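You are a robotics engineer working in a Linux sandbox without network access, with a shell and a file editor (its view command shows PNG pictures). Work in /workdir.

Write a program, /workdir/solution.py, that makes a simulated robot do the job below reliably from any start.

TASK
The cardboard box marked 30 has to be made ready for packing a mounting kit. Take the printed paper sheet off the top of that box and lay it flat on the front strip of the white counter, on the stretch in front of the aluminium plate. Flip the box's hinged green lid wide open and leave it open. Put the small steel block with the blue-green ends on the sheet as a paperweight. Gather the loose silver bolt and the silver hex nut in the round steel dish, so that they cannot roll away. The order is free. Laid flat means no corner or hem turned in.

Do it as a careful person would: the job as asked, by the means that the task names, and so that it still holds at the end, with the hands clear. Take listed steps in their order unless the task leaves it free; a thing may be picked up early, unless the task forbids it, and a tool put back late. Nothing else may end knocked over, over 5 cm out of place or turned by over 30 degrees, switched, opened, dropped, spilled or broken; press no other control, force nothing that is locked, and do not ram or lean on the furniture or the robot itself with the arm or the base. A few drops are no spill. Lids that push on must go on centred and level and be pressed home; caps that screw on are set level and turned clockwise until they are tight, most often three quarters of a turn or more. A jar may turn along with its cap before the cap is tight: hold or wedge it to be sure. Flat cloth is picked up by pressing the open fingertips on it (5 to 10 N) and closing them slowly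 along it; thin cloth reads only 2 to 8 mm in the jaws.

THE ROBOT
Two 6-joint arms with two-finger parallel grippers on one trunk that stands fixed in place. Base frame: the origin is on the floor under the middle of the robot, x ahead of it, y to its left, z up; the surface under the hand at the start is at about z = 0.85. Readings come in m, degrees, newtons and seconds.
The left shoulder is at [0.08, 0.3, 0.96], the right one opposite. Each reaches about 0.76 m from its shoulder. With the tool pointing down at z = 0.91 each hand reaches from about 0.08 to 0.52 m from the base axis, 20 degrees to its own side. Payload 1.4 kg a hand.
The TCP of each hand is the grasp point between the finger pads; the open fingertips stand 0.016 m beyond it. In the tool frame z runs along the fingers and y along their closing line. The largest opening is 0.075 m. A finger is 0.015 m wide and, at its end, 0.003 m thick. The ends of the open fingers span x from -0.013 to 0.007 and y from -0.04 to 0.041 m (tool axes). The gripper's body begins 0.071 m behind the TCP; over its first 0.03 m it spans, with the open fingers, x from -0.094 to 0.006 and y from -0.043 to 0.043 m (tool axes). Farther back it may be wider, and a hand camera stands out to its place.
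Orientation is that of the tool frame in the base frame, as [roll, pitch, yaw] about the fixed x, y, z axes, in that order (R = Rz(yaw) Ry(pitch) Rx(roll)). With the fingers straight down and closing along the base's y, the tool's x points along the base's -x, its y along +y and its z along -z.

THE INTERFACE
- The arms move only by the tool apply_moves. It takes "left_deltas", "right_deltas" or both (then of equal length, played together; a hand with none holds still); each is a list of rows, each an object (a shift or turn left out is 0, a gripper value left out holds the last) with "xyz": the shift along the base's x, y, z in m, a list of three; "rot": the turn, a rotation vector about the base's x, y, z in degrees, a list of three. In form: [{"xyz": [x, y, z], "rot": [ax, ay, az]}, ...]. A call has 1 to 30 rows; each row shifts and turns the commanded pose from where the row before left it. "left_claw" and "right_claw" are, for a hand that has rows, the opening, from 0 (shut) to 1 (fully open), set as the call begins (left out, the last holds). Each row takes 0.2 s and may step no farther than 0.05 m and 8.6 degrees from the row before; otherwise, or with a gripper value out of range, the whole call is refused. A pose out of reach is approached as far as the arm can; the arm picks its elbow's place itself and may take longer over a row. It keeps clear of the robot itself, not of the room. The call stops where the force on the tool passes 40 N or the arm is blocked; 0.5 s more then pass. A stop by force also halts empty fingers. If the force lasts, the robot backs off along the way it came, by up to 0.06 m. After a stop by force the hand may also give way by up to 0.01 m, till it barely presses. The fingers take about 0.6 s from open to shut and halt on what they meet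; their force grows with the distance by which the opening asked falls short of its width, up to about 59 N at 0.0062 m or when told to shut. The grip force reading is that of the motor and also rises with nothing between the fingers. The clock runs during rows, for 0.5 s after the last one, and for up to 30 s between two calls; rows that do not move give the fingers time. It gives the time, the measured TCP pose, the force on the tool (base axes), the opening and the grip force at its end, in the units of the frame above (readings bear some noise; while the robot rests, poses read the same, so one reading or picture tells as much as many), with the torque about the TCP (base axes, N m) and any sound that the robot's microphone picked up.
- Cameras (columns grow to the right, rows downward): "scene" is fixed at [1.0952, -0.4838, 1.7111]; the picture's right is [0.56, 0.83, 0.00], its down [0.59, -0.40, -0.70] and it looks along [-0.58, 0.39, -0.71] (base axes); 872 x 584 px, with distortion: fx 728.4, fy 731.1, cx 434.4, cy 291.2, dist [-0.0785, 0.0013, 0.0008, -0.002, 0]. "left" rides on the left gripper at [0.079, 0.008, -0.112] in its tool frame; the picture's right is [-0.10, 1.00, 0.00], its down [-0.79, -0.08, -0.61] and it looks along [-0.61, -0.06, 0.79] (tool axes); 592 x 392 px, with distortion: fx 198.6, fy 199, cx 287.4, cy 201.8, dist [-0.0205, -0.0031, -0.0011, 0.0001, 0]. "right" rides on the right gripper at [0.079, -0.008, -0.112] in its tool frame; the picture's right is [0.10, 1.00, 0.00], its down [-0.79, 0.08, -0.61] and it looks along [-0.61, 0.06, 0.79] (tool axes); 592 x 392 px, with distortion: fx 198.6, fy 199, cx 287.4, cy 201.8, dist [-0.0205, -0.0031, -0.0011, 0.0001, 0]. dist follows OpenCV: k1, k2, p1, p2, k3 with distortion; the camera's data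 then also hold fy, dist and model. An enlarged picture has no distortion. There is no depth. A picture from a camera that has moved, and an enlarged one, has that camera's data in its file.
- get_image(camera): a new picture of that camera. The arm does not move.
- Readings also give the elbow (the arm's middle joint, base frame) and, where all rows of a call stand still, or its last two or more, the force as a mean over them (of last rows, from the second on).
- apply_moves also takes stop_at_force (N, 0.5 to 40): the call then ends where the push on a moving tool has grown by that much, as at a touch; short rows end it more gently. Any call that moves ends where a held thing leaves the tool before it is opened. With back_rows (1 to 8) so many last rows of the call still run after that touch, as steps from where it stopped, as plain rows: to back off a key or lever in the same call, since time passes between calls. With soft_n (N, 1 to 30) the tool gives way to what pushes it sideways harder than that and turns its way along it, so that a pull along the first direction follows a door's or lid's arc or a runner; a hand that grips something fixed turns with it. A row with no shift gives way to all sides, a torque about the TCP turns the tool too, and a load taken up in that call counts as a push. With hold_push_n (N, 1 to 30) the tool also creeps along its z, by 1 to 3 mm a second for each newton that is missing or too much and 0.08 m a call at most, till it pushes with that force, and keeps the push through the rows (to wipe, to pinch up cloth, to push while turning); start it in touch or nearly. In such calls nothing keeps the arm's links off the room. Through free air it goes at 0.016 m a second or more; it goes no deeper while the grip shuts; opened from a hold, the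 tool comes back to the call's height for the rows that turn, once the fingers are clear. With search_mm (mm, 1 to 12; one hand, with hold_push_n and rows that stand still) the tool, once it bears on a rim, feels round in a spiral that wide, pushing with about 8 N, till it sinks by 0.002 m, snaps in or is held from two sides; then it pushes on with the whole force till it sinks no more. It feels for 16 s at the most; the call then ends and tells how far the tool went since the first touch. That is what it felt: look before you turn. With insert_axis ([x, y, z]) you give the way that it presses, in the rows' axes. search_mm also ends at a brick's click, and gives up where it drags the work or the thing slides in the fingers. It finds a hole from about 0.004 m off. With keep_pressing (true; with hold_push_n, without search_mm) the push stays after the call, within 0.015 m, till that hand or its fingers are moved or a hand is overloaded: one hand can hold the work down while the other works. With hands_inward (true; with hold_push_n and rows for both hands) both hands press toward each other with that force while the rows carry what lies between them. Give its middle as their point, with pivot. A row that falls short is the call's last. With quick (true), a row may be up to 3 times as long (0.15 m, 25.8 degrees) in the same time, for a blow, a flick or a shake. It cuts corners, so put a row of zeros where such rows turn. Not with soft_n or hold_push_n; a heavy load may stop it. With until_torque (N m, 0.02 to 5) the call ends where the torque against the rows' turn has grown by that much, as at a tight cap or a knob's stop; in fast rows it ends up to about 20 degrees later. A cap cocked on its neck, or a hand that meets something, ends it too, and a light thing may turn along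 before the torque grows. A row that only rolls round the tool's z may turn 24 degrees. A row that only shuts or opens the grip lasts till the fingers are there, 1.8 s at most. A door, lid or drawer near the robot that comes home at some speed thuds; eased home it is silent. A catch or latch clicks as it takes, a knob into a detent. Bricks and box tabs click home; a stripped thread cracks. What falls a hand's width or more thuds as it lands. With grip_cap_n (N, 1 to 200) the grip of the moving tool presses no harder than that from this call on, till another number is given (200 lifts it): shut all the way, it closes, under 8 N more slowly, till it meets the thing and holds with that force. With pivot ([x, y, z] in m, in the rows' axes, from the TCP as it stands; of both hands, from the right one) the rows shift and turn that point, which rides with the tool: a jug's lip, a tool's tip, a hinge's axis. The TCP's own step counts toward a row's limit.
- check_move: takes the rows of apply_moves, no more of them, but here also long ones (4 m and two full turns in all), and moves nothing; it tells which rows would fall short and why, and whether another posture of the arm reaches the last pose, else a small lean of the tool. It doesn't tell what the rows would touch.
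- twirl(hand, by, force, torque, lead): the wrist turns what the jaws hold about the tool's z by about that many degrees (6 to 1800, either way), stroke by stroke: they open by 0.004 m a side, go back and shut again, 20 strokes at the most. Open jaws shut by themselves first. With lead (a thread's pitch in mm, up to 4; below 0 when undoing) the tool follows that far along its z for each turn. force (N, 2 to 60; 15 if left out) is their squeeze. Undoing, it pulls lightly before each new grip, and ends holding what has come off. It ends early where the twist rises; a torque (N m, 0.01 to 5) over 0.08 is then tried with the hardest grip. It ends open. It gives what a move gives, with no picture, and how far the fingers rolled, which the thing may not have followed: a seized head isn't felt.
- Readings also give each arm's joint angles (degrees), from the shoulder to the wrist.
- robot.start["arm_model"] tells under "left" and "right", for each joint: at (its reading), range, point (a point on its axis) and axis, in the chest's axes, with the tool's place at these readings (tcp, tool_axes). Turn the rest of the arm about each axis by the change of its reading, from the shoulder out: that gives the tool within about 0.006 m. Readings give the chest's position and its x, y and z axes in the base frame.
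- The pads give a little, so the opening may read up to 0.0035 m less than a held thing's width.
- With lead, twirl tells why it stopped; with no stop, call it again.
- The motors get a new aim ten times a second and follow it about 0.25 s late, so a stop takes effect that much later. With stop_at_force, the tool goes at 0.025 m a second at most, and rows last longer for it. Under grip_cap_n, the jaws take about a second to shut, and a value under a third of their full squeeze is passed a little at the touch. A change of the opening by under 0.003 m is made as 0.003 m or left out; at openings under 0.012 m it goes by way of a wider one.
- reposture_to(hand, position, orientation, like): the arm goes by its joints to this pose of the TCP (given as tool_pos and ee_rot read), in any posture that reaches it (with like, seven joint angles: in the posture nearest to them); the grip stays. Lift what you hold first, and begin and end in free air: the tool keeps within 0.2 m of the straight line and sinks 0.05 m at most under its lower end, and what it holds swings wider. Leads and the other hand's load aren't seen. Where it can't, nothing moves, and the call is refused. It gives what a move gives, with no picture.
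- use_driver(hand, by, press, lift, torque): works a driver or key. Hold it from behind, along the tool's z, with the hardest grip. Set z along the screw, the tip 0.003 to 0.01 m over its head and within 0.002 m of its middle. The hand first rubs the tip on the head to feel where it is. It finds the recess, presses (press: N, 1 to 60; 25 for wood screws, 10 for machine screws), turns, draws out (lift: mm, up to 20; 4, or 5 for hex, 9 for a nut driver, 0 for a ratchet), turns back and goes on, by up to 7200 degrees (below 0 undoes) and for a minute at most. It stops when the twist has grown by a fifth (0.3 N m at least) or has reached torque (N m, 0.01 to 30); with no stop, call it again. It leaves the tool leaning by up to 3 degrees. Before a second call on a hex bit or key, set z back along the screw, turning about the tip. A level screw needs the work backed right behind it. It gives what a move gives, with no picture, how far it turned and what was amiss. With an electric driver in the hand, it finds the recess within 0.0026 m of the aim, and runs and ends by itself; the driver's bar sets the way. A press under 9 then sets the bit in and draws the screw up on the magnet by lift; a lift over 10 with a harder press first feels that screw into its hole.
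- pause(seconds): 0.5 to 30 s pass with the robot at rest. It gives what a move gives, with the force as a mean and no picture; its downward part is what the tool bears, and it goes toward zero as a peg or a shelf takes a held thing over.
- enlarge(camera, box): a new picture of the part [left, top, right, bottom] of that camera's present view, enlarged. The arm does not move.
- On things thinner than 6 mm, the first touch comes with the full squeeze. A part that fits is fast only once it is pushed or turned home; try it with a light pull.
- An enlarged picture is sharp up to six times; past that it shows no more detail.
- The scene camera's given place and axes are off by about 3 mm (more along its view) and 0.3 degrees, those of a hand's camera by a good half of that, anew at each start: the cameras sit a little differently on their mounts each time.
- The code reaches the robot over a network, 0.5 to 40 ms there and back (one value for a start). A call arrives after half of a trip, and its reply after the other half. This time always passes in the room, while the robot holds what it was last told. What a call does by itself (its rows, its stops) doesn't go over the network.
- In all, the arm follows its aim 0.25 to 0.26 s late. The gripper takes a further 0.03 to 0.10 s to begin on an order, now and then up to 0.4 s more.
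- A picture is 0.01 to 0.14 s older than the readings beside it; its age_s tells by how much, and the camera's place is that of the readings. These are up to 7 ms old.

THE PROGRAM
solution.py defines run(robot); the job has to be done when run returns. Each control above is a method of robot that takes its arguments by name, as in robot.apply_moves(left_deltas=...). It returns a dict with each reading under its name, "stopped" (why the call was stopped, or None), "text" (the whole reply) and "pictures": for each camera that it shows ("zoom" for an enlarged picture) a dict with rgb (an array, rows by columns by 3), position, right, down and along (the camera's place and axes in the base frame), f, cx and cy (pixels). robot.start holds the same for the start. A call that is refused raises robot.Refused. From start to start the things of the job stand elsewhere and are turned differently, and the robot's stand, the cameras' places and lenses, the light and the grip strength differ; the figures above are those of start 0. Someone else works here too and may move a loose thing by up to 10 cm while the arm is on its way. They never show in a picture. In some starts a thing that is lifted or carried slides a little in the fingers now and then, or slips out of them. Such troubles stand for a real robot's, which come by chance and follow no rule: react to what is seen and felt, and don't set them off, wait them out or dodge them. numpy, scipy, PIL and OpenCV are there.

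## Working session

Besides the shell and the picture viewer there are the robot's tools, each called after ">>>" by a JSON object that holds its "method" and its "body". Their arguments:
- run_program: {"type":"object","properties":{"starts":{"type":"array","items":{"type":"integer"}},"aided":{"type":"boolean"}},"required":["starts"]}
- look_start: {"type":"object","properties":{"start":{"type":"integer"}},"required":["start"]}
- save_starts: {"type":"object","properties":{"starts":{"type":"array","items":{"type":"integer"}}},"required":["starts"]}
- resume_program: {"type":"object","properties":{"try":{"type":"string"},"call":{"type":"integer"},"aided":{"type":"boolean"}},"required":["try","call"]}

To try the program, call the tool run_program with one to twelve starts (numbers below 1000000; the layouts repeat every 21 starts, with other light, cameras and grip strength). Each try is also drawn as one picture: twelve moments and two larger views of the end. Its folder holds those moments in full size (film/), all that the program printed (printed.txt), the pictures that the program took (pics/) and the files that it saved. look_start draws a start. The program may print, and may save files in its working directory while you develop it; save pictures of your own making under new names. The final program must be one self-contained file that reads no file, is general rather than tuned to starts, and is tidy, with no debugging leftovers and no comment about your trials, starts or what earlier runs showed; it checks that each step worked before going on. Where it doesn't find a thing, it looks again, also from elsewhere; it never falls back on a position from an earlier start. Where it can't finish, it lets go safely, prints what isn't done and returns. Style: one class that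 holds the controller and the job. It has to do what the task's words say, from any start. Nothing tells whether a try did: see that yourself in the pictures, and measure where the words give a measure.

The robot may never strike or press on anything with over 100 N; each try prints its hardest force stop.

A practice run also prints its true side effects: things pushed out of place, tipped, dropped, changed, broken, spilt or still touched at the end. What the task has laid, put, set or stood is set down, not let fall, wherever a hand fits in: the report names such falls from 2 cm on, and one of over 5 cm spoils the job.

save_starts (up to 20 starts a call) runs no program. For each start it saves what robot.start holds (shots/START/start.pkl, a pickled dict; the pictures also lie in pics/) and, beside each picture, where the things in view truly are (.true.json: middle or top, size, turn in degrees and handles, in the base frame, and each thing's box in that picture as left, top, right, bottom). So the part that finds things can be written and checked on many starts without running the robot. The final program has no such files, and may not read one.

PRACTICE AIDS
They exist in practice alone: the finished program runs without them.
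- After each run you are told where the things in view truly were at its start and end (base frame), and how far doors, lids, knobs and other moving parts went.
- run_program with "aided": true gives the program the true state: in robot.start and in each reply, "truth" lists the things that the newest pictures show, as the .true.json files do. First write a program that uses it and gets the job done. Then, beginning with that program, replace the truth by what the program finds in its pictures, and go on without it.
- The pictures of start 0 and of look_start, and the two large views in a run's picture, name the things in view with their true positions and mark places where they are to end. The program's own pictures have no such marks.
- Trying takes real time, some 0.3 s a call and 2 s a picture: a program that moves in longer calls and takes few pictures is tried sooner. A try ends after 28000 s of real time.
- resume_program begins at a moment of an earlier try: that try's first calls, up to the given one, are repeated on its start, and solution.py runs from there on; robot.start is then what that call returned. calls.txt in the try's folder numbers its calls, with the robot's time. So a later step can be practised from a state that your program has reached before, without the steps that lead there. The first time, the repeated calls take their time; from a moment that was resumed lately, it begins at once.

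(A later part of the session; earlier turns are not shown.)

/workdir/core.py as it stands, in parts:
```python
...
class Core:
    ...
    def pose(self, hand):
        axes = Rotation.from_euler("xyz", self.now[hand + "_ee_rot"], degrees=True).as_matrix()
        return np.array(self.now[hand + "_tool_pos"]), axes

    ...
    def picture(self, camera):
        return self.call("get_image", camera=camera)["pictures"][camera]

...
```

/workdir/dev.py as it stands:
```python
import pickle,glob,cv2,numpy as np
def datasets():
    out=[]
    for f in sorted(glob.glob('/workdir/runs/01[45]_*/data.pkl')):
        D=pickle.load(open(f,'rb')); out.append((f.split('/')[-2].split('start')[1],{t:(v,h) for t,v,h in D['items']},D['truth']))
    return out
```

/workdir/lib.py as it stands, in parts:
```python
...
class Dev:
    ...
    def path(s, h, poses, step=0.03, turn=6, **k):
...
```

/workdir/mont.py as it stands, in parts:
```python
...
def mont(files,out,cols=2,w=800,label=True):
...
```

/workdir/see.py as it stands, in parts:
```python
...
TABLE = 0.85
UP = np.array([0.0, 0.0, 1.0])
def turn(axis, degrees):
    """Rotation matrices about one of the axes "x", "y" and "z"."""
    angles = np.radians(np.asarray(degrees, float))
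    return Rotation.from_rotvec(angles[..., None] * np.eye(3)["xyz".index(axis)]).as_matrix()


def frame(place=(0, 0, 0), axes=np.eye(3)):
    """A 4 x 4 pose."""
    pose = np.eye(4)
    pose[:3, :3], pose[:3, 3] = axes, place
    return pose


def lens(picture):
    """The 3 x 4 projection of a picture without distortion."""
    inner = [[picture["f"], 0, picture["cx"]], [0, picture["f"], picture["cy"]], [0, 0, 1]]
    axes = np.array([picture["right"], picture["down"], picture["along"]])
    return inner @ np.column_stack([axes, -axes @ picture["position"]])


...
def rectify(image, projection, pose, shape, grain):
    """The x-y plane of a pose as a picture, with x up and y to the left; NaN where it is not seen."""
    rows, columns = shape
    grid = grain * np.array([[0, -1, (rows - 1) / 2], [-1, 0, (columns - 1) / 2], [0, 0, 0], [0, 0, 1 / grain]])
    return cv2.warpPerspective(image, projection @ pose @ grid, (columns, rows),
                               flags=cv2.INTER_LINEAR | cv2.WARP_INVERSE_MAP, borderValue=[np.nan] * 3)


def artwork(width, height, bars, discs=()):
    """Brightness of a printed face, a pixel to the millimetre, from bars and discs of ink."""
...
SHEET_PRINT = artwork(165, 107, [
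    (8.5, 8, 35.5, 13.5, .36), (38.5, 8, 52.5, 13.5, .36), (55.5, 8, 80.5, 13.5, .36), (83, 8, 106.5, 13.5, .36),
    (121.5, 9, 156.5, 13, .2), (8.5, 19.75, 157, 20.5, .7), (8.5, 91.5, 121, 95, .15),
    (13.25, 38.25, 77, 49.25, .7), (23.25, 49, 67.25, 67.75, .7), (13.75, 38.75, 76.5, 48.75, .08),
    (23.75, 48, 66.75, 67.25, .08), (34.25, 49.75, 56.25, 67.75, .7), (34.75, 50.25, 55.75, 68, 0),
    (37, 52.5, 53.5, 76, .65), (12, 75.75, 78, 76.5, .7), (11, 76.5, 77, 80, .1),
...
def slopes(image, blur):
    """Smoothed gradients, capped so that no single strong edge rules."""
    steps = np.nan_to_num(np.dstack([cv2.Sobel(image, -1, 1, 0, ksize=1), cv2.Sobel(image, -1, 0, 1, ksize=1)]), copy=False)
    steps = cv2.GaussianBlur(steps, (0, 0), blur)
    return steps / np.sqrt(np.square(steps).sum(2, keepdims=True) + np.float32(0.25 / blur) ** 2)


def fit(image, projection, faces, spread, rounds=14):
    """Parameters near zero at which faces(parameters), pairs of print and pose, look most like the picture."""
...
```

View /workdir/tmp/a.png

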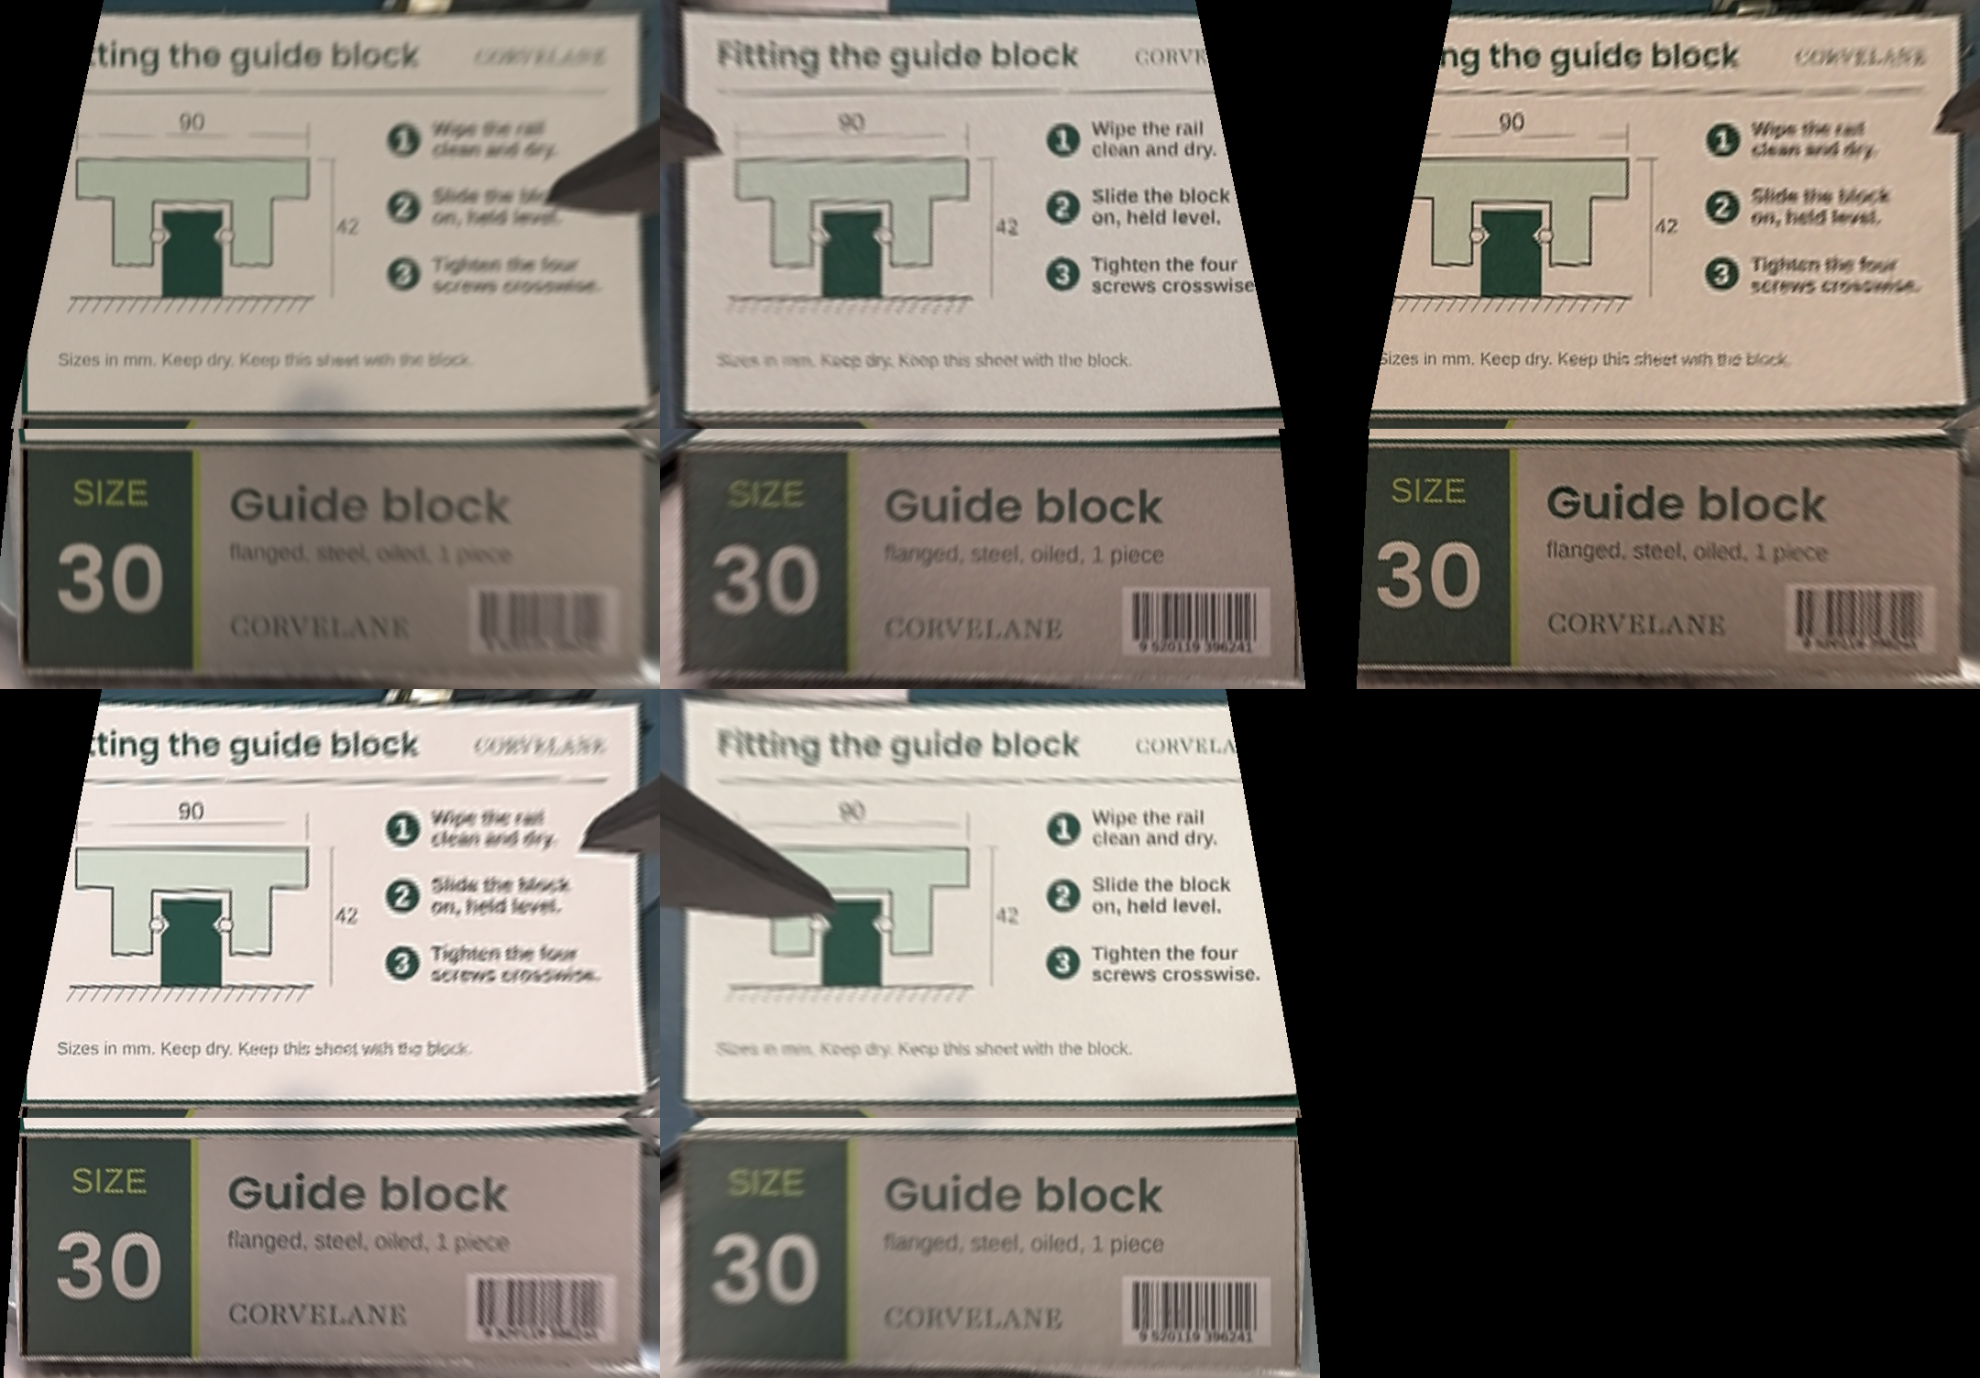

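```bash
cd /workdir; cat >> see.py <<'EOF'


FRONT_PRINT = artwork(168, 61, [
    (0, 0, 45.5, 61, .6), (45.5, 0, 47.5, 61, .2), (13.5, 9, 33.5, 16, .45), (9, 27, 37.5, 44.5, .15),
    (9, 30.5, 18, 41, .45), (22, 27, 24, 44.5, .6), (28, 30.5, 34, 41, .6), (56, 12.5, 93, 20.5, .27),
    (97, 12.5, 132, 20.5, .27), (55.5, 26.5, 132.5, 31, .12), (56, 45.5, 104.5, 51.5, .15),
    (121, 38, 161.5, 56.5, -.08), (123.5, 39, 157.5, 52, .25), (125, 52, 156, 55, .15)])


def prism(outline, low, high):
    return np.array([(x, y, z) for x, y in outline for z in (low, high)]) / 1000


def slab(back, front, half_width, low, high):
    return prism([(x, y) for x in (back, front) for y in (-half_width, half_width)], low, high)


CIRCLE = np.column_stack([np.cos(np.arange(48) * np.pi / 24), np.sin(np.arange(48) * np.pi / 24)])
# For each thing: the height at which it is looked for, its convex pieces and the yaws that differ.
SHAPES = {
    "dish": (0.041, [prism(74 * CIRCLE, 40, 42), prism(62 * CIRCLE, 0, 30)], [0]),
    "block": (0.010, [slab(-18, 18, 23.5, 8, 19), slab(-23.5, 23.5, 16, 2, 17)], range(0, 180, 6)),
    "bolt": (0.007, [slab(-29, 22, 4, 3, 10), slab(22, 29, 7.5, 2, 15)], range(0, 360, 5)),
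    "nut": (0.004, [prism(8.6 * CIRCLE, 0, 8)], [0]),
}


def silhouette(kind, eye, pose, size, grain):
    """What a thing at a pose hides from an eye, in the level rectified picture that is centred on it."""
    height, pieces, _ = SHAPES[kind]
    mask = np.zeros((size, size), np.uint8)
    for piece in pieces:
        rays = (piece - height * UP) @ pose[:3, :3].T + pose[:3, 3] - eye
        spots = eye - pose[:3, 3] + rays * (pose[2, 3] - eye[2]) / rays[:, 2:]
        cv2.fillConvexPoly(mask, cv2.convexHull(np.int32(8 * ((size - 1) / 2 - spots[:, 1::-1] / grain) + 0.5)), 1, shift=3)
    return mask


def detail(rgb):
    """From 0 on plain or softly shaded surfaces to 1 at sharp edges."""
    grey = np.log(cv2.GaussianBlur(rgb.astype(np.float32).mean(2), (0, 0), 0.8) + 10)
    steps = [cv2.Sobel(grey, -1, 1, 0) / 8, cv2.Sobel(grey, -1, 0, 1) / 8]
    sharp = np.hypot(*[step - cv2.GaussianBlur(step, (0, 0), 4) for step in steps])
    floor = max(0.008, 3 * np.median(sharp[grey > np.median(grey)]))
    return np.clip(sharp / floor - 1, 0, 1)


def spot(picture, kind, centre, radius, debug=None):
    grain = 0.001 if radius < 0.12 and kind != "dish" else 0.002
    height, pieces, yaws = SHAPES[kind]
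    eye, level = np.array(picture["position"]), frame([*centre[:2], TABLE + height])
    size = 2 * int((1.3 * np.abs(np.vstack(pieces)).max() + 0.016) / grain) + 1
    span = 2 * int(radius / grain) + size
    fine = rectify(detail(picture["rgb"]), lens(picture), level, (2 * span, 2 * span), grain / 2)
    edges = cv2.resize(cv2.morphologyEx(np.nan_to_num(fine, nan=0.3), cv2.MORPH_CLOSE, np.ones((round(0.006 / grain) | 1,) * 2)), (span, span), interpolation=cv2.INTER_AREA)
    best = np.full((span - size + 1,) * 2, -9.0, np.float32); which = np.zeros_like(best)
    blur = max(grain, 1.5 * np.linalg.norm(eye - level[:3, 3]) / picture["f"])
    for yaw in yaws:
        mask = silhouette(kind, eye, level @ frame(axes=turn("z", yaw)), size, grain)
        away = grain * (ndimage.distance_transform_edt(1 - mask) - ndimage.distance_transform_edt(mask))
        core = (away < 0) & (away > -0.005)
        if kind == "dish":
            core = np.abs(np.hypot(*np.mgrid[:size, :size] - size // 2) * grain - 0.073) < 0.002
        margin = (away > blur) & (away < blur + 0.008)
        scores = cv2.matchTemplate(edges, np.float32(core / core.sum() - 1.5 * margin / margin.sum()), cv2.TM_CCORR)
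        which[scores > best] = yaw
        best = np.maximum(best, scores)
    found = []
    if debug is not None: debug.append(edges)
    for row, column in np.argwhere((best == ndimage.maximum_filter(best, size // 2)) & (best > 0.1)):
        place = level[:3, 3] + grain * np.array([len(best) // 2 - row, len(best) // 2 - column, 0])
        found.append((float(best[row, column]), place, float(which[row, column])))
    return sorted(found, key=lambda each: -each[0])
EOF
cat >> dev.py <<'EOF'
def undist(v):
    if 'dist' not in v: return v
    K=np.array([[v['f'],0,v['cx']],[0,v.get('fy',v['f']),v['cy']],[0,0,1]]); N=K.copy(); N[1,1]=v['f']
    return dict(v,rgb=cv2.undistort(v['rgb'],K,np.array(v['dist']),None,N))
NAMES={'nut':'nut','bolt':'bolt','block':'small sample block','dish':'steel parts dish'}
EOF
cat > t_spot.py <<'EOF'
import sys,time; sys.path.insert(0,'/workdir')
from dev import *; from see import *; from mont import mont
ims=[]
for s,it,T in datasets():
    line=s+': '
    for k,n in NAMES.items():
        c=np.array(T[n]['centre'])
        for tag in ('z_','hz_'):
            if tag+n not in it: continue
            dbg=[]; v=it[tag+n][0]; f=spot(v,k,c,0.03,dbg)
            if not f: line+=f'{tag}{k} NONE | '; continue
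            sc,p,y=f[0]; dy=(y-T[n]['yaw']+90)%180-90
            line+=f"{tag}{k} {sc:.2f} {np.round((p-c)[:2]*1000).astype(int)}"+(f' {dy:.0f}' if k in('bolt','block') else '')+' | '
            ims.append(cv2.cvtColor((dbg[0]*255).astype(np.uint8),cv2.COLOR_GRAY2BGR))
    print(line)
mont(ims,'tmp/a.png',14,140)
EOF
python t_spot.py
```

```text
10: z_nut 0.78 [1 0] | hz_nut 0.81 [-5 -9] | z_bolt 0.57 [3 1] 12 | hz_bolt 0.73 [-6 -7] -8 | z_block 0.63 [-1  1] 83 | hz_block 0.50 [-28 -17] 5 | z_dish 0.58 [ 0 -2] | 
18: z_nut 0.83 [1 0] | hz_nut 0.74 [4 9] | z_bolt 0.76 [ 2 -2] 3 | hz_bolt 0.78 [6 1] 3 | z_block 0.47 [-1  3] 89 | hz_block 0.73 [ 5 -2] 5 | z_dish 0.82 [2 0] | 
8: z_nut 0.92 [7 6] | hz_nut 0.83 [-1 -1] | z_bolt 0.86 [8 8] 1 | hz_bolt 0.72 [-4  3] 1 | z_block 0.58 [4 6] -82 | hz_block 0.70 [ 2 -5] 2 | z_dish 0.83 [8 6] | 
14: z_nut 0.70 [2 3] | hz_nut 0.85 [2 8] | z_bolt 0.70 [2 2] -1 | hz_bolt 0.83 [2 4] -1 | z_block 0.46 [-1  7] -72 | hz_block 0.77 [ 8 -3] 0 | z_dish 0.84 [2 4] | 
29: z_nut 0.67 [-6 -4] | hz_nut 0.84 [-1 -2] | z_bolt 0.58 [-7 -4] 1 | hz_bolt 0.75 [-4  3] 1 | z_block 0.63 [-6 -4] -4 | hz_block 0.52 [11 -9] 8 | z_dish 0.52 [ -8 -10] | 
3: z_nut 0.64 [ -3 -12] | hz_nut 0.80 [-11 -20] | z_bolt 0.71 [ -1 -12] 2 | hz_bolt 0.81 [-8 -5] 2 | z_block 0.58 [ -4 -13] 0 | hz_block 0.82 [-2  5] 0 | z_dish 0.55 [  0 -12] | 
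5: z_nut 0.65 [ 3 -5] | hz_nut 0.78 [-15 -29] | z_bolt 0.64 [ 3 -5] 2 | hz_bolt 0.71 [-4 -8] -3 | z_block 0.65 [ 2 -4] -4 | hz_block 0.82 [-1 -2] -4 | z_dish 0.61 [  2 -10] | 
9: z_nut 0.92 [3 0] | hz_nut 0.88 [3 3] | z_bolt 0.81 [5 1] 0 | hz_bolt 0.82 [ 1 -1] 5 | z_block 0.72 [2 1] 2 | hz_block 0.69 [ 7 -6] -4 | z_dish 0.93 [2 0] | 
```

View /workdir/tmp/a.png

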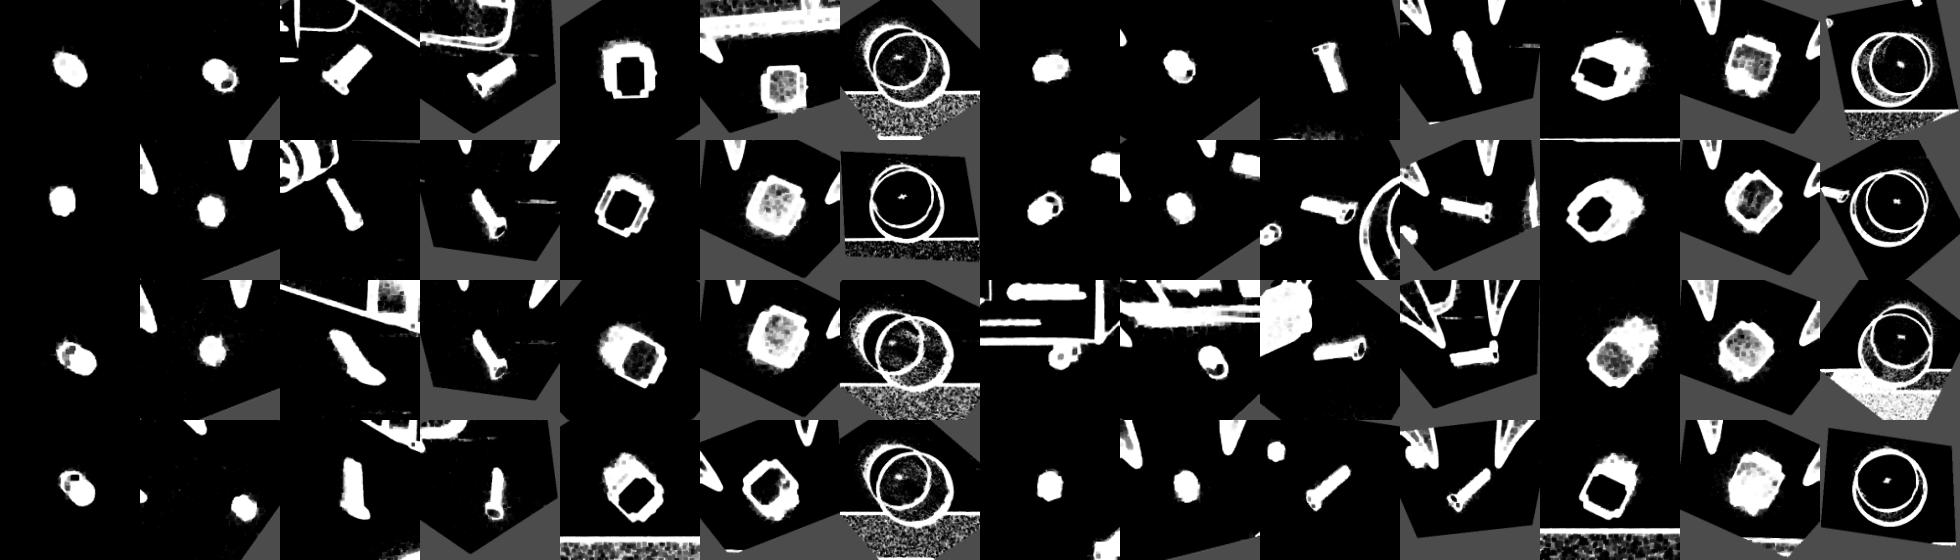

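```bash
cd /workdir; sed -i 's/floor = max(0.008, 3 \* np.median/floor = max(0.012, 3 * np.median/' see.py; cat >> see.py <<'EOF'


def spot_print(picture, art, centre, radius):
    """Where a print lies level near a centre, and how alike it looks."""
    grey = np.log(picture["rgb"].astype(np.float32).mean(2) + 10)
    small = cv2.resize(art, None, fx=0.5, fy=0.5, interpolation=cv2.INTER_AREA)
    span, best = int((radius + 0.1) / 0.001), (-1, None)
    for yaw in range(0, 360, 6):
        level = frame(centre, turn("z", yaw))
        seen = slopes(rectify(grey, lens(picture), level, (span, span), 0.002), 1.5)
        scores = cv2.matchTemplate(seen + np.float32(0.03), slopes(small, 1.5), cv2.TM_CCORR_NORMED)
        _, score, _, (column, row) = cv2.minMaxLoc(scores)
        if score > best[0]:
            best = score, level @ frame([0.001 * (scores.shape[0] - 1 - 2 * row), 0.001 * (scores.shape[1] - 1 - 2 * column), 0])
    placed = lambda p: best[1] @ frame([p[0], p[1], 0], turn("z", p[2]))
    shift, score = fit(grey, lens(picture), lambda p: [(art, placed(p))], [0.002, 0.002, 2], 8)
    return placed(shift), score, best[0]
EOF
cat > t_wide.py <<'EOF'
import sys,time,json; sys.path.insert(0,'/workdir')
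from dev import *; from see import *; from mont import mont
data=[(s+'p',it['scene'][0],T) for s,it,T in datasets()]
for s in (0,4,6,7,11,12,15,16,19):
    st=pickle.load(open(f'shots/{s}/start.pkl','rb')); T={t['name']:t for t in json.load(open(f'shots/{s}/pics/000_scene.true.json'))['things']}
    data.append((str(s),st['pictures']['scene'],T))
for s,v,T in data:
    v=undist(v); t=time.time(); B=np.array(T['printed paper sheet']['centre'])
    S,sc,sc0=spot_print(v,SHEET_PRINT,[0.65,0,0.918],0.3)
    line=f"{s}: sheet {sc0:.2f} {sc:.2f} {np.round((S[:3,3]-B)[:2]*1000).astype(int)} {np.degrees(np.arctan2(S[1,0],S[0,0])):.1f} {time.time()-t:.1f}s"
    for k,n in NAMES.items():
        if n not in T: continue
        c=np.array(T[n]['centre']); f=[]
        for dy in (-.3,0,.3): f+=[x for x in spot(v,k,[B[0]-.2,B[1]+dy],0.2) if B[0]-.4<x[1][0]<B[0]-.03]
        tr=[x[0] for x in f if np.linalg.norm((x[1]-c)[:2])<0.02]; fa=[x[0] for x in f if np.linalg.norm((x[1]-c)[:2])>=0.035]
        line+=f" | {k} {max(tr+[0]):.2f}/{max(fa+[0]):.2f}"
    print(line,f'{time.time()-t:.1f}s')
EOF
python t_wide.py
```

```text
10p: sheet 0.71 0.88 [ 1 -1] 0.4 1.1s | nut 0.57/0.47 | bolt 0.51/0.60 | block 0.41/0.45 | dish 0.00/0.27 1.6s
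18p: sheet 0.51 0.54 [1 5] 0.0 1.1s | nut 0.89/0.54 | bolt 0.57/0.49 | block 0.31/0.36 | dish 0.00/0.17 1.5s
8p: sheet 0.65 0.75 [6 6] 0.5 1.1s | nut 0.84/0.61 | bolt 0.59/0.58 | block 0.30/0.31 | dish 0.00/0.22 1.5s
14p: sheet 0.58 0.64 [-1  8] 0.5 1.1s | nut 0.49/0.50 | bolt 0.34/0.42 | block 0.22/0.26 | dish 0.17/0.17 1.6s
29p: sheet 0.74 0.87 [-6 -6] 0.1 1.1s | nut 0.53/0.49 | bolt 0.53/0.62 | block 0.46/0.36 | dish 0.00/0.24 1.6s
3p: sheet 0.70 0.83 [ -4 -10] 0.6 1.1s | nut 0.33/0.54 | bolt 0.62/0.43 | block 0.34/0.37 | dish 0.00/0.24 1.6s
5p: sheet 0.72 0.87 [ 3 -6] 0.2 1.1s | nut 0.50/0.52 | bolt 0.55/0.61 | block 0.41/0.33 | dish 0.00/0.33 1.6s
9p: sheet 0.69 0.82 [1 0] 0.3 1.1s | nut 0.90/0.54 | bolt 0.66/0.49 | block 0.35/0.34 | dish 0.00/0.13 1.5s
0: sheet 0.72 0.87 [-5  3] 0.7 1.1s | nut 0.71/0.50 | bolt 0.66/0.42 | block 0.00/0.31 | dish 0.00/0.27 1.5s
4: sheet 0.74 0.86 [-2  0] 0.3 1.1s | nut 0.74/0.64 | bolt 0.73/0.50 | block 0.38/0.36 | dish 0.00/0.17 1.5s
6: sheet 0.72 0.87 [-10   1] 0.4 1.1s | nut 0.82/0.57 | bolt 0.59/0.51 | block 0.00/0.30 | dish 0.16/0.28 1.5s
7: sheet 0.72 0.83 [-1  8] 0.4 1.1s | nut 0.83/0.70 | bolt 0.87/0.51 | block 0.16/0.35 | dish 0.00/0.15 1.5s
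11: sheet 0.72 0.85 [-3 -1] 0.5 1.1s | nut 0.79/0.53 | bolt 0.67/0.60 | block 0.48/0.38 | dish 0.00/0.11 1.5s
12: sheet 0.80 0.84 [-5  6] 0.2 1.1s | nut 0.65/0.49 | bolt 0.49/0.52 | block 0.60/0.32 | dish 0.12/0.00 1.5s
15: sheet 0.77 0.83 [ 2 10] 0.2 1.1s | nut 0.79/0.48 | bolt 0.61/0.60 | block 0.26/0.26 | dish 0.10/0.15 1.6s
16: sheet 0.70 0.85 [-1  2] 0.4 1.1s | nut 0.76/0.57 | bolt 0.64/0.47 | block 0.32/0.35 | dish 0.00/0.13 1.5s
19: sheet 0.71 0.84 [2 1] 0.2 1.0s | nut 0.72/0.58 | bolt 0.61/0.41 | block 0.21/0.30 | dish 0.00/0.14 1.5s
```

```bash
cd /workdir; python - <<'EOF'
s=open('see.py').read()
a=s.index('def detail(rgb):'); b=s.index('def spot(picture')
s=s[:a]+'''def detail(rgb):
    """1 on sharp edges, 0 on plain or softly shaded surfaces."""
    grey = np.log(cv2.GaussianBlur(rgb.astype(np.float32).mean(2), (0, 0), 0.8) + 10)
    steps = [cv2.Sobel(grey, -1, 1, 0) * 125, cv2.Sobel(grey, -1, 0, 1) * 125]
    floor = max(16, 4 * np.median(np.hypot(*steps)[grey > np.median(grey)]))
    edges = cv2.Canny(*np.int16(steps), floor, 2 * floor, L2gradient=True)
    return np.minimum(1, cv2.GaussianBlur(np.float32(edges > 0), (0, 0), 0.7) * 2.5)


'''+s[b:]
open('see.py','w').write(s)
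EOF
python t_spot.py; python t_wide.py | cut -d'|' -f2-
```

```text
10: z_nut 0.77 [1 0] | hz_nut 0.70 [ -7 -10] | z_bolt 0.68 [3 1] 2 | hz_bolt 0.60 [-8 -9] -8 | z_block 0.41 [3 5] -85 | hz_block 0.19 [-19 -11] -55 | z_dish 0.65 [0 0] | 
18: z_nut 0.68 [2 0] | hz_nut 0.68 [2 7] | z_bolt 0.70 [ 2 -3] 3 | hz_bolt 0.80 [2 0] 3 | z_block 0.41 [ 1 -1] -1 | hz_block 0.54 [ 1 -1] 5 | z_dish 0.70 [2 0] | 
8: z_nut 0.82 [8 6] | hz_nut 0.86 [-2 -2] | z_bolt 0.81 [9 8] 1 | hz_bolt 0.69 [-5  3] 1 | z_block 0.43 [4 4] -82 | hz_block 0.52 [ 0 -7] 2 | z_dish 0.68 [8 8] | 
14: z_nut 0.65 [2 3] | hz_nut 0.73 [1 7] | z_bolt 0.73 [2 2] 4 | hz_bolt 0.74 [1 5] -1 | z_block 0.43 [2 2] 0 | hz_block 0.50 [ 7 -4] -6 | z_dish 0.69 [2 2] | 
29: z_nut 0.66 [-6 -4] | hz_nut 0.80 [-2 -3] | z_bolt 0.77 [-6 -3] 1 | hz_bolt 0.68 [-6  3] 1 | z_block 0.46 [-5 -2] 2 | hz_block 0.52 [ 10 -10] 2 | z_dish 0.63 [-8 -6] | 
3: z_nut 0.68 [ -3 -13] | hz_nut 0.52 [-14 -22] | z_bolt 0.73 [  0 -12] 2 | hz_bolt 0.63 [-10  -4] 2 | z_block 0.39 [ -1 -15] 0 | hz_block 0.65 [-3  6] 0 | z_dish 0.51 [  0 -12] | 
5: z_nut 0.66 [ 3 -5] | hz_nut 0.72 [-16 -30] | z_bolt 0.72 [ 3 -5] 2 | hz_bolt 0.68 [-5 -9] 2 | z_block 0.51 [ 3 -2] -4 | hz_block 0.63 [-3 -2] -4 | z_dish 0.63 [ 2 -8] | 
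9: z_nut 0.90 [3 0] | hz_nut 0.83 [2 2] | z_bolt 0.83 [5 1] 0 | hz_bolt 0.76 [ 1 -1] 5 | z_block 0.51 [ 5 -1] 2 | hz_block 0.69 [ 3 -3] 2 | z_dish 0.71 [4 0] | 
 nut 0.61/0.41 | bolt 0.55/0.47 | block 0.54/0.29 | dish 0.36/0.13 1.4s
 nut 0.67/0.43 | bolt 0.47/0.42 | block 0.59/0.27 | dish 0.42/0.14 1.4s
 nut 0.62/0.49 | bolt 0.60/0.46 | block 0.49/0.28 | dish 0.43/0.11 1.4s
 nut 0.55/0.41 | bolt 0.38/0.40 | block 0.67/0.24 | dish 0.46/0.14 1.4s
 nut 0.71/0.40 | bolt 0.48/0.45 | block 0.31/0.30 | dish 0.30/0.13 1.4s
 nut 0.41/0.41 | bolt 0.47/0.41 | block 0.41/0.26 | dish 0.00/0.24 1.4s
 nut 0.69/0.46 | bolt 0.51/0.50 | block 0.45/0.35 | dish 0.00/0.14 1.4s
 nut 0.61/0.42 | bolt 0.52/0.47 | block 0.35/0.36 | dish 0.51/0.00 1.4s
 nut 0.68/0.45 | bolt 0.55/0.53 | block 0.32/0.30 | dish 0.00/0.13 1.5s
 nut 0.67/0.57 | bolt 0.58/0.44 | block 0.54/0.43 | dish 0.00/0.14 1.6s
 nut 0.51/0.43 | bolt 0.41/0.49 | block 0.50/0.30 | dish 0.26/0.22 1.6s
 nut 0.68/0.56 | bolt 0.74/0.43 | block 0.31/0.36 | dish 0.37/0.11 1.5s
 nut 0.68/0.51 | bolt 0.55/0.40 | block 0.51/0.38 | dish 0.50/0.14 1.5s
 nut 0.49/0.44 | bolt 0.51/0.47 | block 0.51/0.40 | dish 0.26/0.11 1.4s
 nut 0.63/0.39 | bolt 0.34/0.50 | block 0.48/0.29 | dish 0.33/0.23 1.4s
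 nut 0.64/0.45 | bolt 0.49/0.42 | block 0.46/0.31 | dish 0.49/0.15 1.4s
 nut 0.64/0.41 | bolt 0.49/0.39 | block 0.51/0.30 | dish 0.43/0.18 1.4s
```

View /workdir/tmp/a.png

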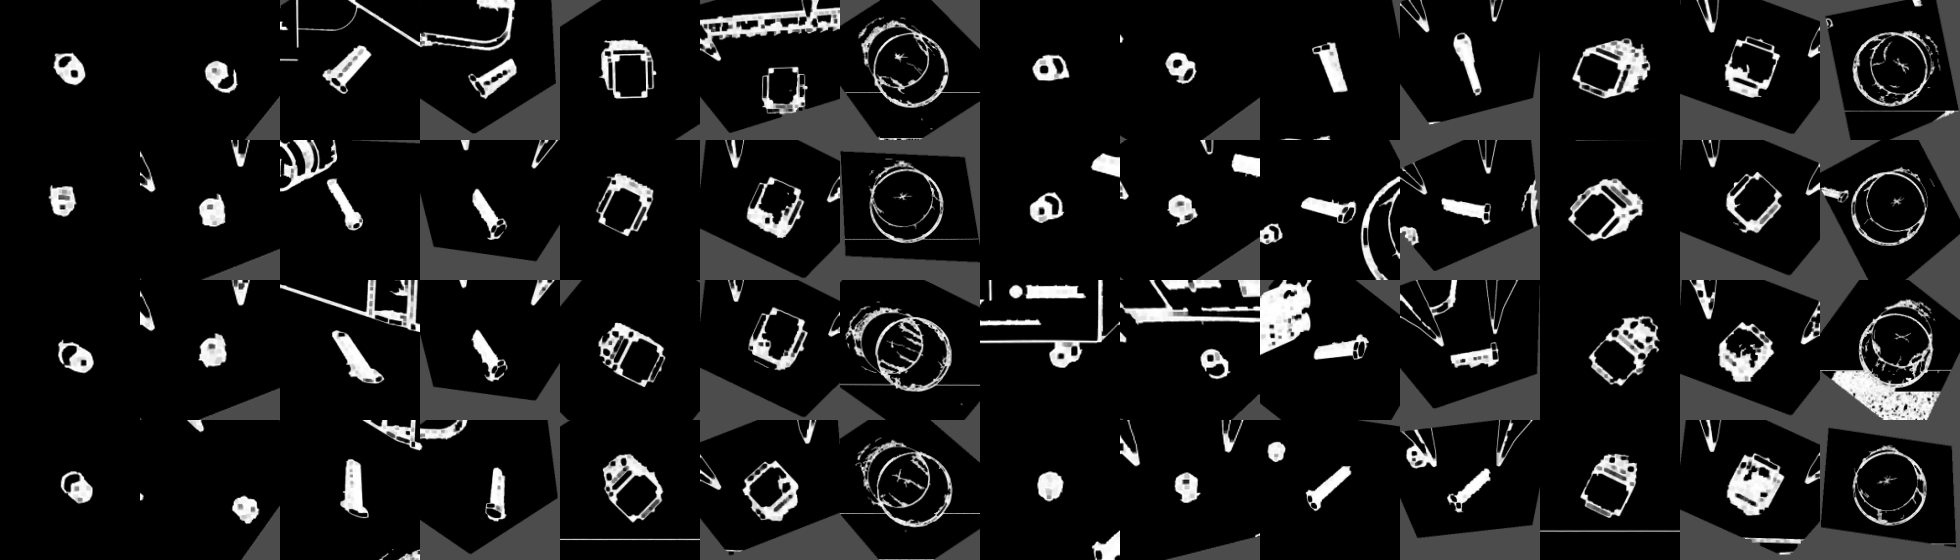

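```bash
cd /workdir; cat > t_dish.py <<'EOF'
import sys,time,json; sys.path.insert(0,'/workdir')
from dev import *; from see import *; from mont import mont
data=[(s+'p',it['scene'][0],T) for s,it,T in datasets() if s in('3','5')]
for s in (0,4):
    st=pickle.load(open(f'shots/{s}/start.pkl','rb')); T={t['name']:t for t in json.load(open(f'shots/{s}/pics/000_scene.true.json'))['things']}
    data.append((str(s),st['pictures']['scene'],T))
a=[];b=[]
for s,v,T in data:
    v=undist(v); c=np.array(T['steel parts dish']['centre']); dbg=[]; spot(v,'dish',c,0.03,dbg)
    a.append(v['rgb'][...,::-1].copy()); b.append(cv2.cvtColor((dbg[0]*255).astype(np.uint8),cv2.COLOR_GRAY2BGR))
mont(a+b,'tmp/a.png',4,480)
EOF
python t_dish.py
```

```text
(no output)
```

View /workdir/tmp/a.png

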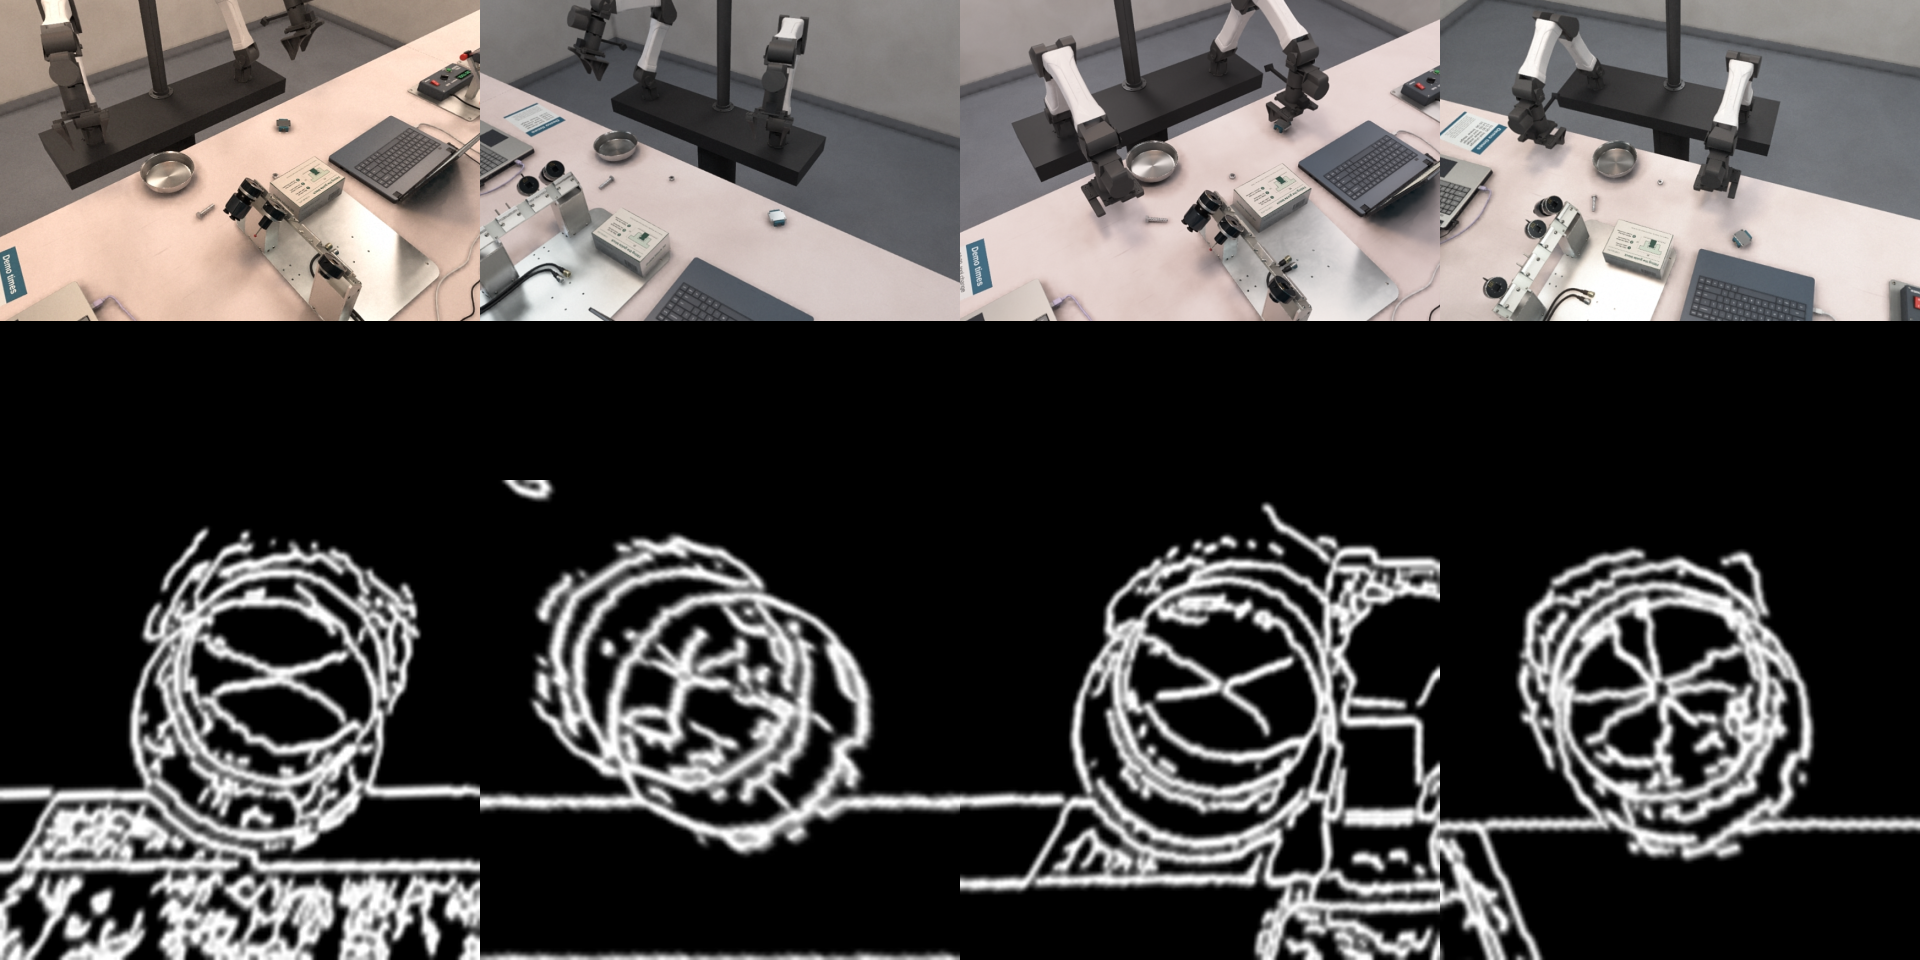

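```bash
cd /workdir; cat > t_fit2.py <<'EOF'
import sys,time; sys.path.insert(0,'/workdir')
from dev import *; from see import *
def grey(v): return np.log(v['rgb'].astype(np.float32).mean(2)+10)
rng=np.random.default_rng(1)
for s,it,T in datasets():
    if 'b_drag_z' not in it: continue
    for tag,use in (('b_far','FS'),('b_drag_z','FS'),('b_drag_z','F'),('b_grip','F'),('b_lid_z','F')):
        v,(h,(tp,tR),_,op)=it[tag]; v=undist(v)
        oc=np.array(T['printed paper sheet']['own_corners']); c=oc.mean(0); c[2]=0.918
        d=oc[3]+oc[2]-oc[0]-oc[1]; S=frame(c,turn('z',np.degrees(np.arctan2(d[1],d[0]))))
        B=np.array(T['white cardboard box lid']['pivot']); F=frame([B[0]-0.1105,B[1]-0.001,0.8865],turn('y',-90))
        line=f'{s} {tag} {use}: '
        for k in range(3):
            o=np.r_[rng.uniform(-.012,.012,2),0]*(k>0)
            def err(p):
                R=Rotation.from_rotvec(p[3:],degrees=True).as_matrix(); return np.linalg.inv(frame(tp+p[:3]+o-R@tp,R))
            p,sc=fit(grey(v),lens(v),lambda p:[(FRONT_PRINT,err(p)@F)]+[(SHEET_PRINT,err(p)@S)]*(len(use)>1),[.009]*3+[3]*3,24)
            line+=f'{np.round((p[:3]+o)*1000).astype(int)} {np.round(p[3:],1)} {sc:.2f} | '
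        print(line)
EOF
time python t_fit2.py
```

```text
14 b_far FS: [-3  8 -2] [ 0.2  0.7 -0.4] 0.75 | [-3  9 -2] [ 0.1  0.7 -0.5] 0.75 | [-3  8 -2] [ 0.2  0.7 -0.4] 0.75 | 
14 b_drag_z FS: [-3  6 -2] [ 0.5  1.2 -0.4] 0.77 | [-3  6 -2] [ 0.6  1.2 -0.4] 0.77 | [-3  6 -2] [ 0.6  1.2 -0.4] 0.77 | 
14 b_drag_z F: [-4  6 -1] [0.9 1.1 0.1] 0.80 | [-4  6 -1] [0.9 1.1 0.1] 0.80 | [-4  6 -1] [0.9 1.  0.1] 0.80 | 
14 b_grip F: [-3  6 -3] [1.1 0.8 0.6] 0.69 | [-3  6 -3] [1.1 1.  0.6] 0.69 | [-3  6 -3] [1.1 0.8 0.6] 0.69 | 
14 b_lid_z F: [-2  5 -6] [1.1 0.1 0.5] 0.73 | [-1  5 -6] [1.1 0.4 0.4] 0.73 | [-2  5 -6] [ 1.1 -0.1  0.4] 0.73 | 
29 b_far FS: [-6 -2  4] [ 0.8 -1.   0.7] 0.73 | [-6 -1  4] [ 0.7 -1.   0.7] 0.73 | [-6 -1  4] [ 0.7 -1.   0.7] 0.73 | 
29 b_drag_z FS: [-4  2  4] [ 0.6 -0.9  0.5] 0.80 | [-4  2  4] [ 0.6 -0.9  0.5] 0.80 | [-4  2  4] [ 0.6 -0.9  0.5] 0.80 | 
29 b_drag_z F: [-5  1  6] [ 0.2 -1.   0.3] 0.79 | [-5  1  6] [ 0.2 -1.   0.3] 0.79 | [-5  1  6] [ 0.1 -1.   0.2] 0.79 | 
29 b_grip F: [-6 -2  8] [ 0.2 -0.1  0.2] 0.76 | [-6 -2  7] [ 0.2 -0.1  0.2] 0.76 | [-6 -1  7] [ 0.1 -0.2  0. ] 0.76 | 
29 b_lid_z F: [-8 -1  5] [-0.2 -1.3 -0.5] 0.78 | [-6 -2  4] [ 0.4 -0.9  0.5] 0.77 | [-8 -1  5] [-0.2 -1.1 -0.5] 0.78 | 
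3 b_far FS: [-10  -1   6] [-3.4 -1.6  1. ] 0.76 | [-10   0   6] [-3.4 -1.6  1. ] 0.76 | [-10   0   6] [-3.4 -1.5  1. ] 0.76 | 
3 b_drag_z FS: [-9 -4  6] [-2.7 -1.7  1.3] 0.80 | [-9 -4  6] [-2.7 -1.7  1.3] 0.80 | [-9 -4  6] [-2.7 -1.7  1.3] 0.80 | 
3 b_drag_z F: [-10  -4   7] [-2.4 -1.3  1.8] 0.78 | [-10  -4   7] [-2.4 -1.4  1.8] 0.78 | [-9 -4  7] [-2.4 -1.3  1.7] 0.78 | 
3 b_grip F: [-15   1   9] [-3.  -1.6  0.8] 0.73 | [-15   1   9] [-3.  -1.5  0.8] 0.73 | [-15   1   9] [-3.  -1.5  0.8] 0.73 | 
3 b_lid_z F: [-12   1   7] [-3.  -1.2  0.7] 0.74 | [-12   1   7] [-3.1 -1.1  0.7] 0.74 | [-12   1   7] [-3.1 -1.2  0.7] 0.74 | 
5 b_far FS: [-6  8  5] [-2.8 -0.5  0.6] 0.70 | [-6  8  5] [-2.7 -0.4  0.7] 0.70 | [-6  8  5] [-2.7 -0.5  0.6] 0.70 | 
5 b_drag_z FS: [-5  5  4] [-2.1 -0.3  0.8] 0.77 | [-5  5  4] [-2.1 -0.3  0.8] 0.77 | [-5  5  4] [-2.1 -0.3  0.8] 0.77 | 
5 b_drag_z F: [-5  5  6] [-1.8 -0.3  1.3] 0.77 | [-5  5  6] [-1.8 -0.3  1.3] 0.77 | [-5  5  6] [-1.8 -0.3  1.3] 0.77 | 
5 b_grip F: [-9  7  7] [-2.1  0.1  0.5] 0.73 | [-9  7  7] [-2.  -0.   0.5] 0.73 | [-9  7  7] [-2.1  0.   0.4] 0.73 | 
5 b_lid_z F: [-7  7  5] [-2.2  0.5  0.3] 0.74 | [-7  7  5] [-2.2  0.5  0.3] 0.74 | [-7  7  5] [-2.2  0.5  0.3] 0.74 | 
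9 b_far FS: [ -2  -8 -11] [ 0.5  2.2 -1.1] 0.74 | [ -2  -8 -11] [ 0.5  2.2 -1.1] 0.74 | [ -2  -8 -11] [ 0.5  2.2 -1.2] 0.74 | 
9 b_drag_z FS: [ -1  -4 -11] [ 0.3  2.2 -1.4] 0.76 | [ -1  -4 -11] [ 0.3  2.2 -1.4] 0.76 | [ -1  -4 -11] [ 0.2  2.2 -1.5] 0.76 | 
9 b_drag_z F: [-2 -5 -9] [-0.   2.1 -1.6] 0.79 | [-2 -5 -9] [-0.   2.1 -1.6] 0.79 | [-2 -5 -9] [-0.   2.1 -1.6] 0.79 | 
9 b_grip F: [  2  -5 -11] [ 0.4  2.2 -0.7] 0.65 | [  2  -5 -11] [ 0.4  2.2 -0.7] 0.64 | [  2  -5 -11] [ 0.4  2.3 -0.7] 0.65 | 
9 b_lid_z F: [  4  -5 -13] [ 0.4  1.9 -1.2] 0.74 | [  4  -5 -13] [ 0.4  1.9 -1.2] 0.74 | [  4  -5 -13] [ 0.4  2.  -1.2] 0.74 | 
real	2m15.197s
user	2m14.969s
sys	0m0.232s
```

```bash
cd /workdir
python - <<'EOF'
import sys,json; sys.path.insert(0,'/workdir')
from see import *
ims=[]
for f in ('runs/010_start0/pics/079_zoom','runs/010_start0/pics/066_zoom'):
    im=cv2.imread(f+'.png').astype(np.float32); j={k:np.array(x) for k,x in json.load(open(f+'.json')).items()}
    o=np.nan_to_num(rectify(im,lens(j),frame([0.654,0.048,0.917]),(700,1000),0.0002)).astype(np.uint8); g=o.copy()
    for x in range(0,1000,50): cv2.line(g,(x,0),(x,700),(0,0,255),1)
    for y in range(0,700,50): cv2.line(g,(0,y),(1000,y),(0,0,255),1)
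    ims.append(cv2.addWeighted(o,.8,g,.2,0))
cv2.imwrite('tmp/a.png',ims[0])
EOF
```

```text
(no output)
```

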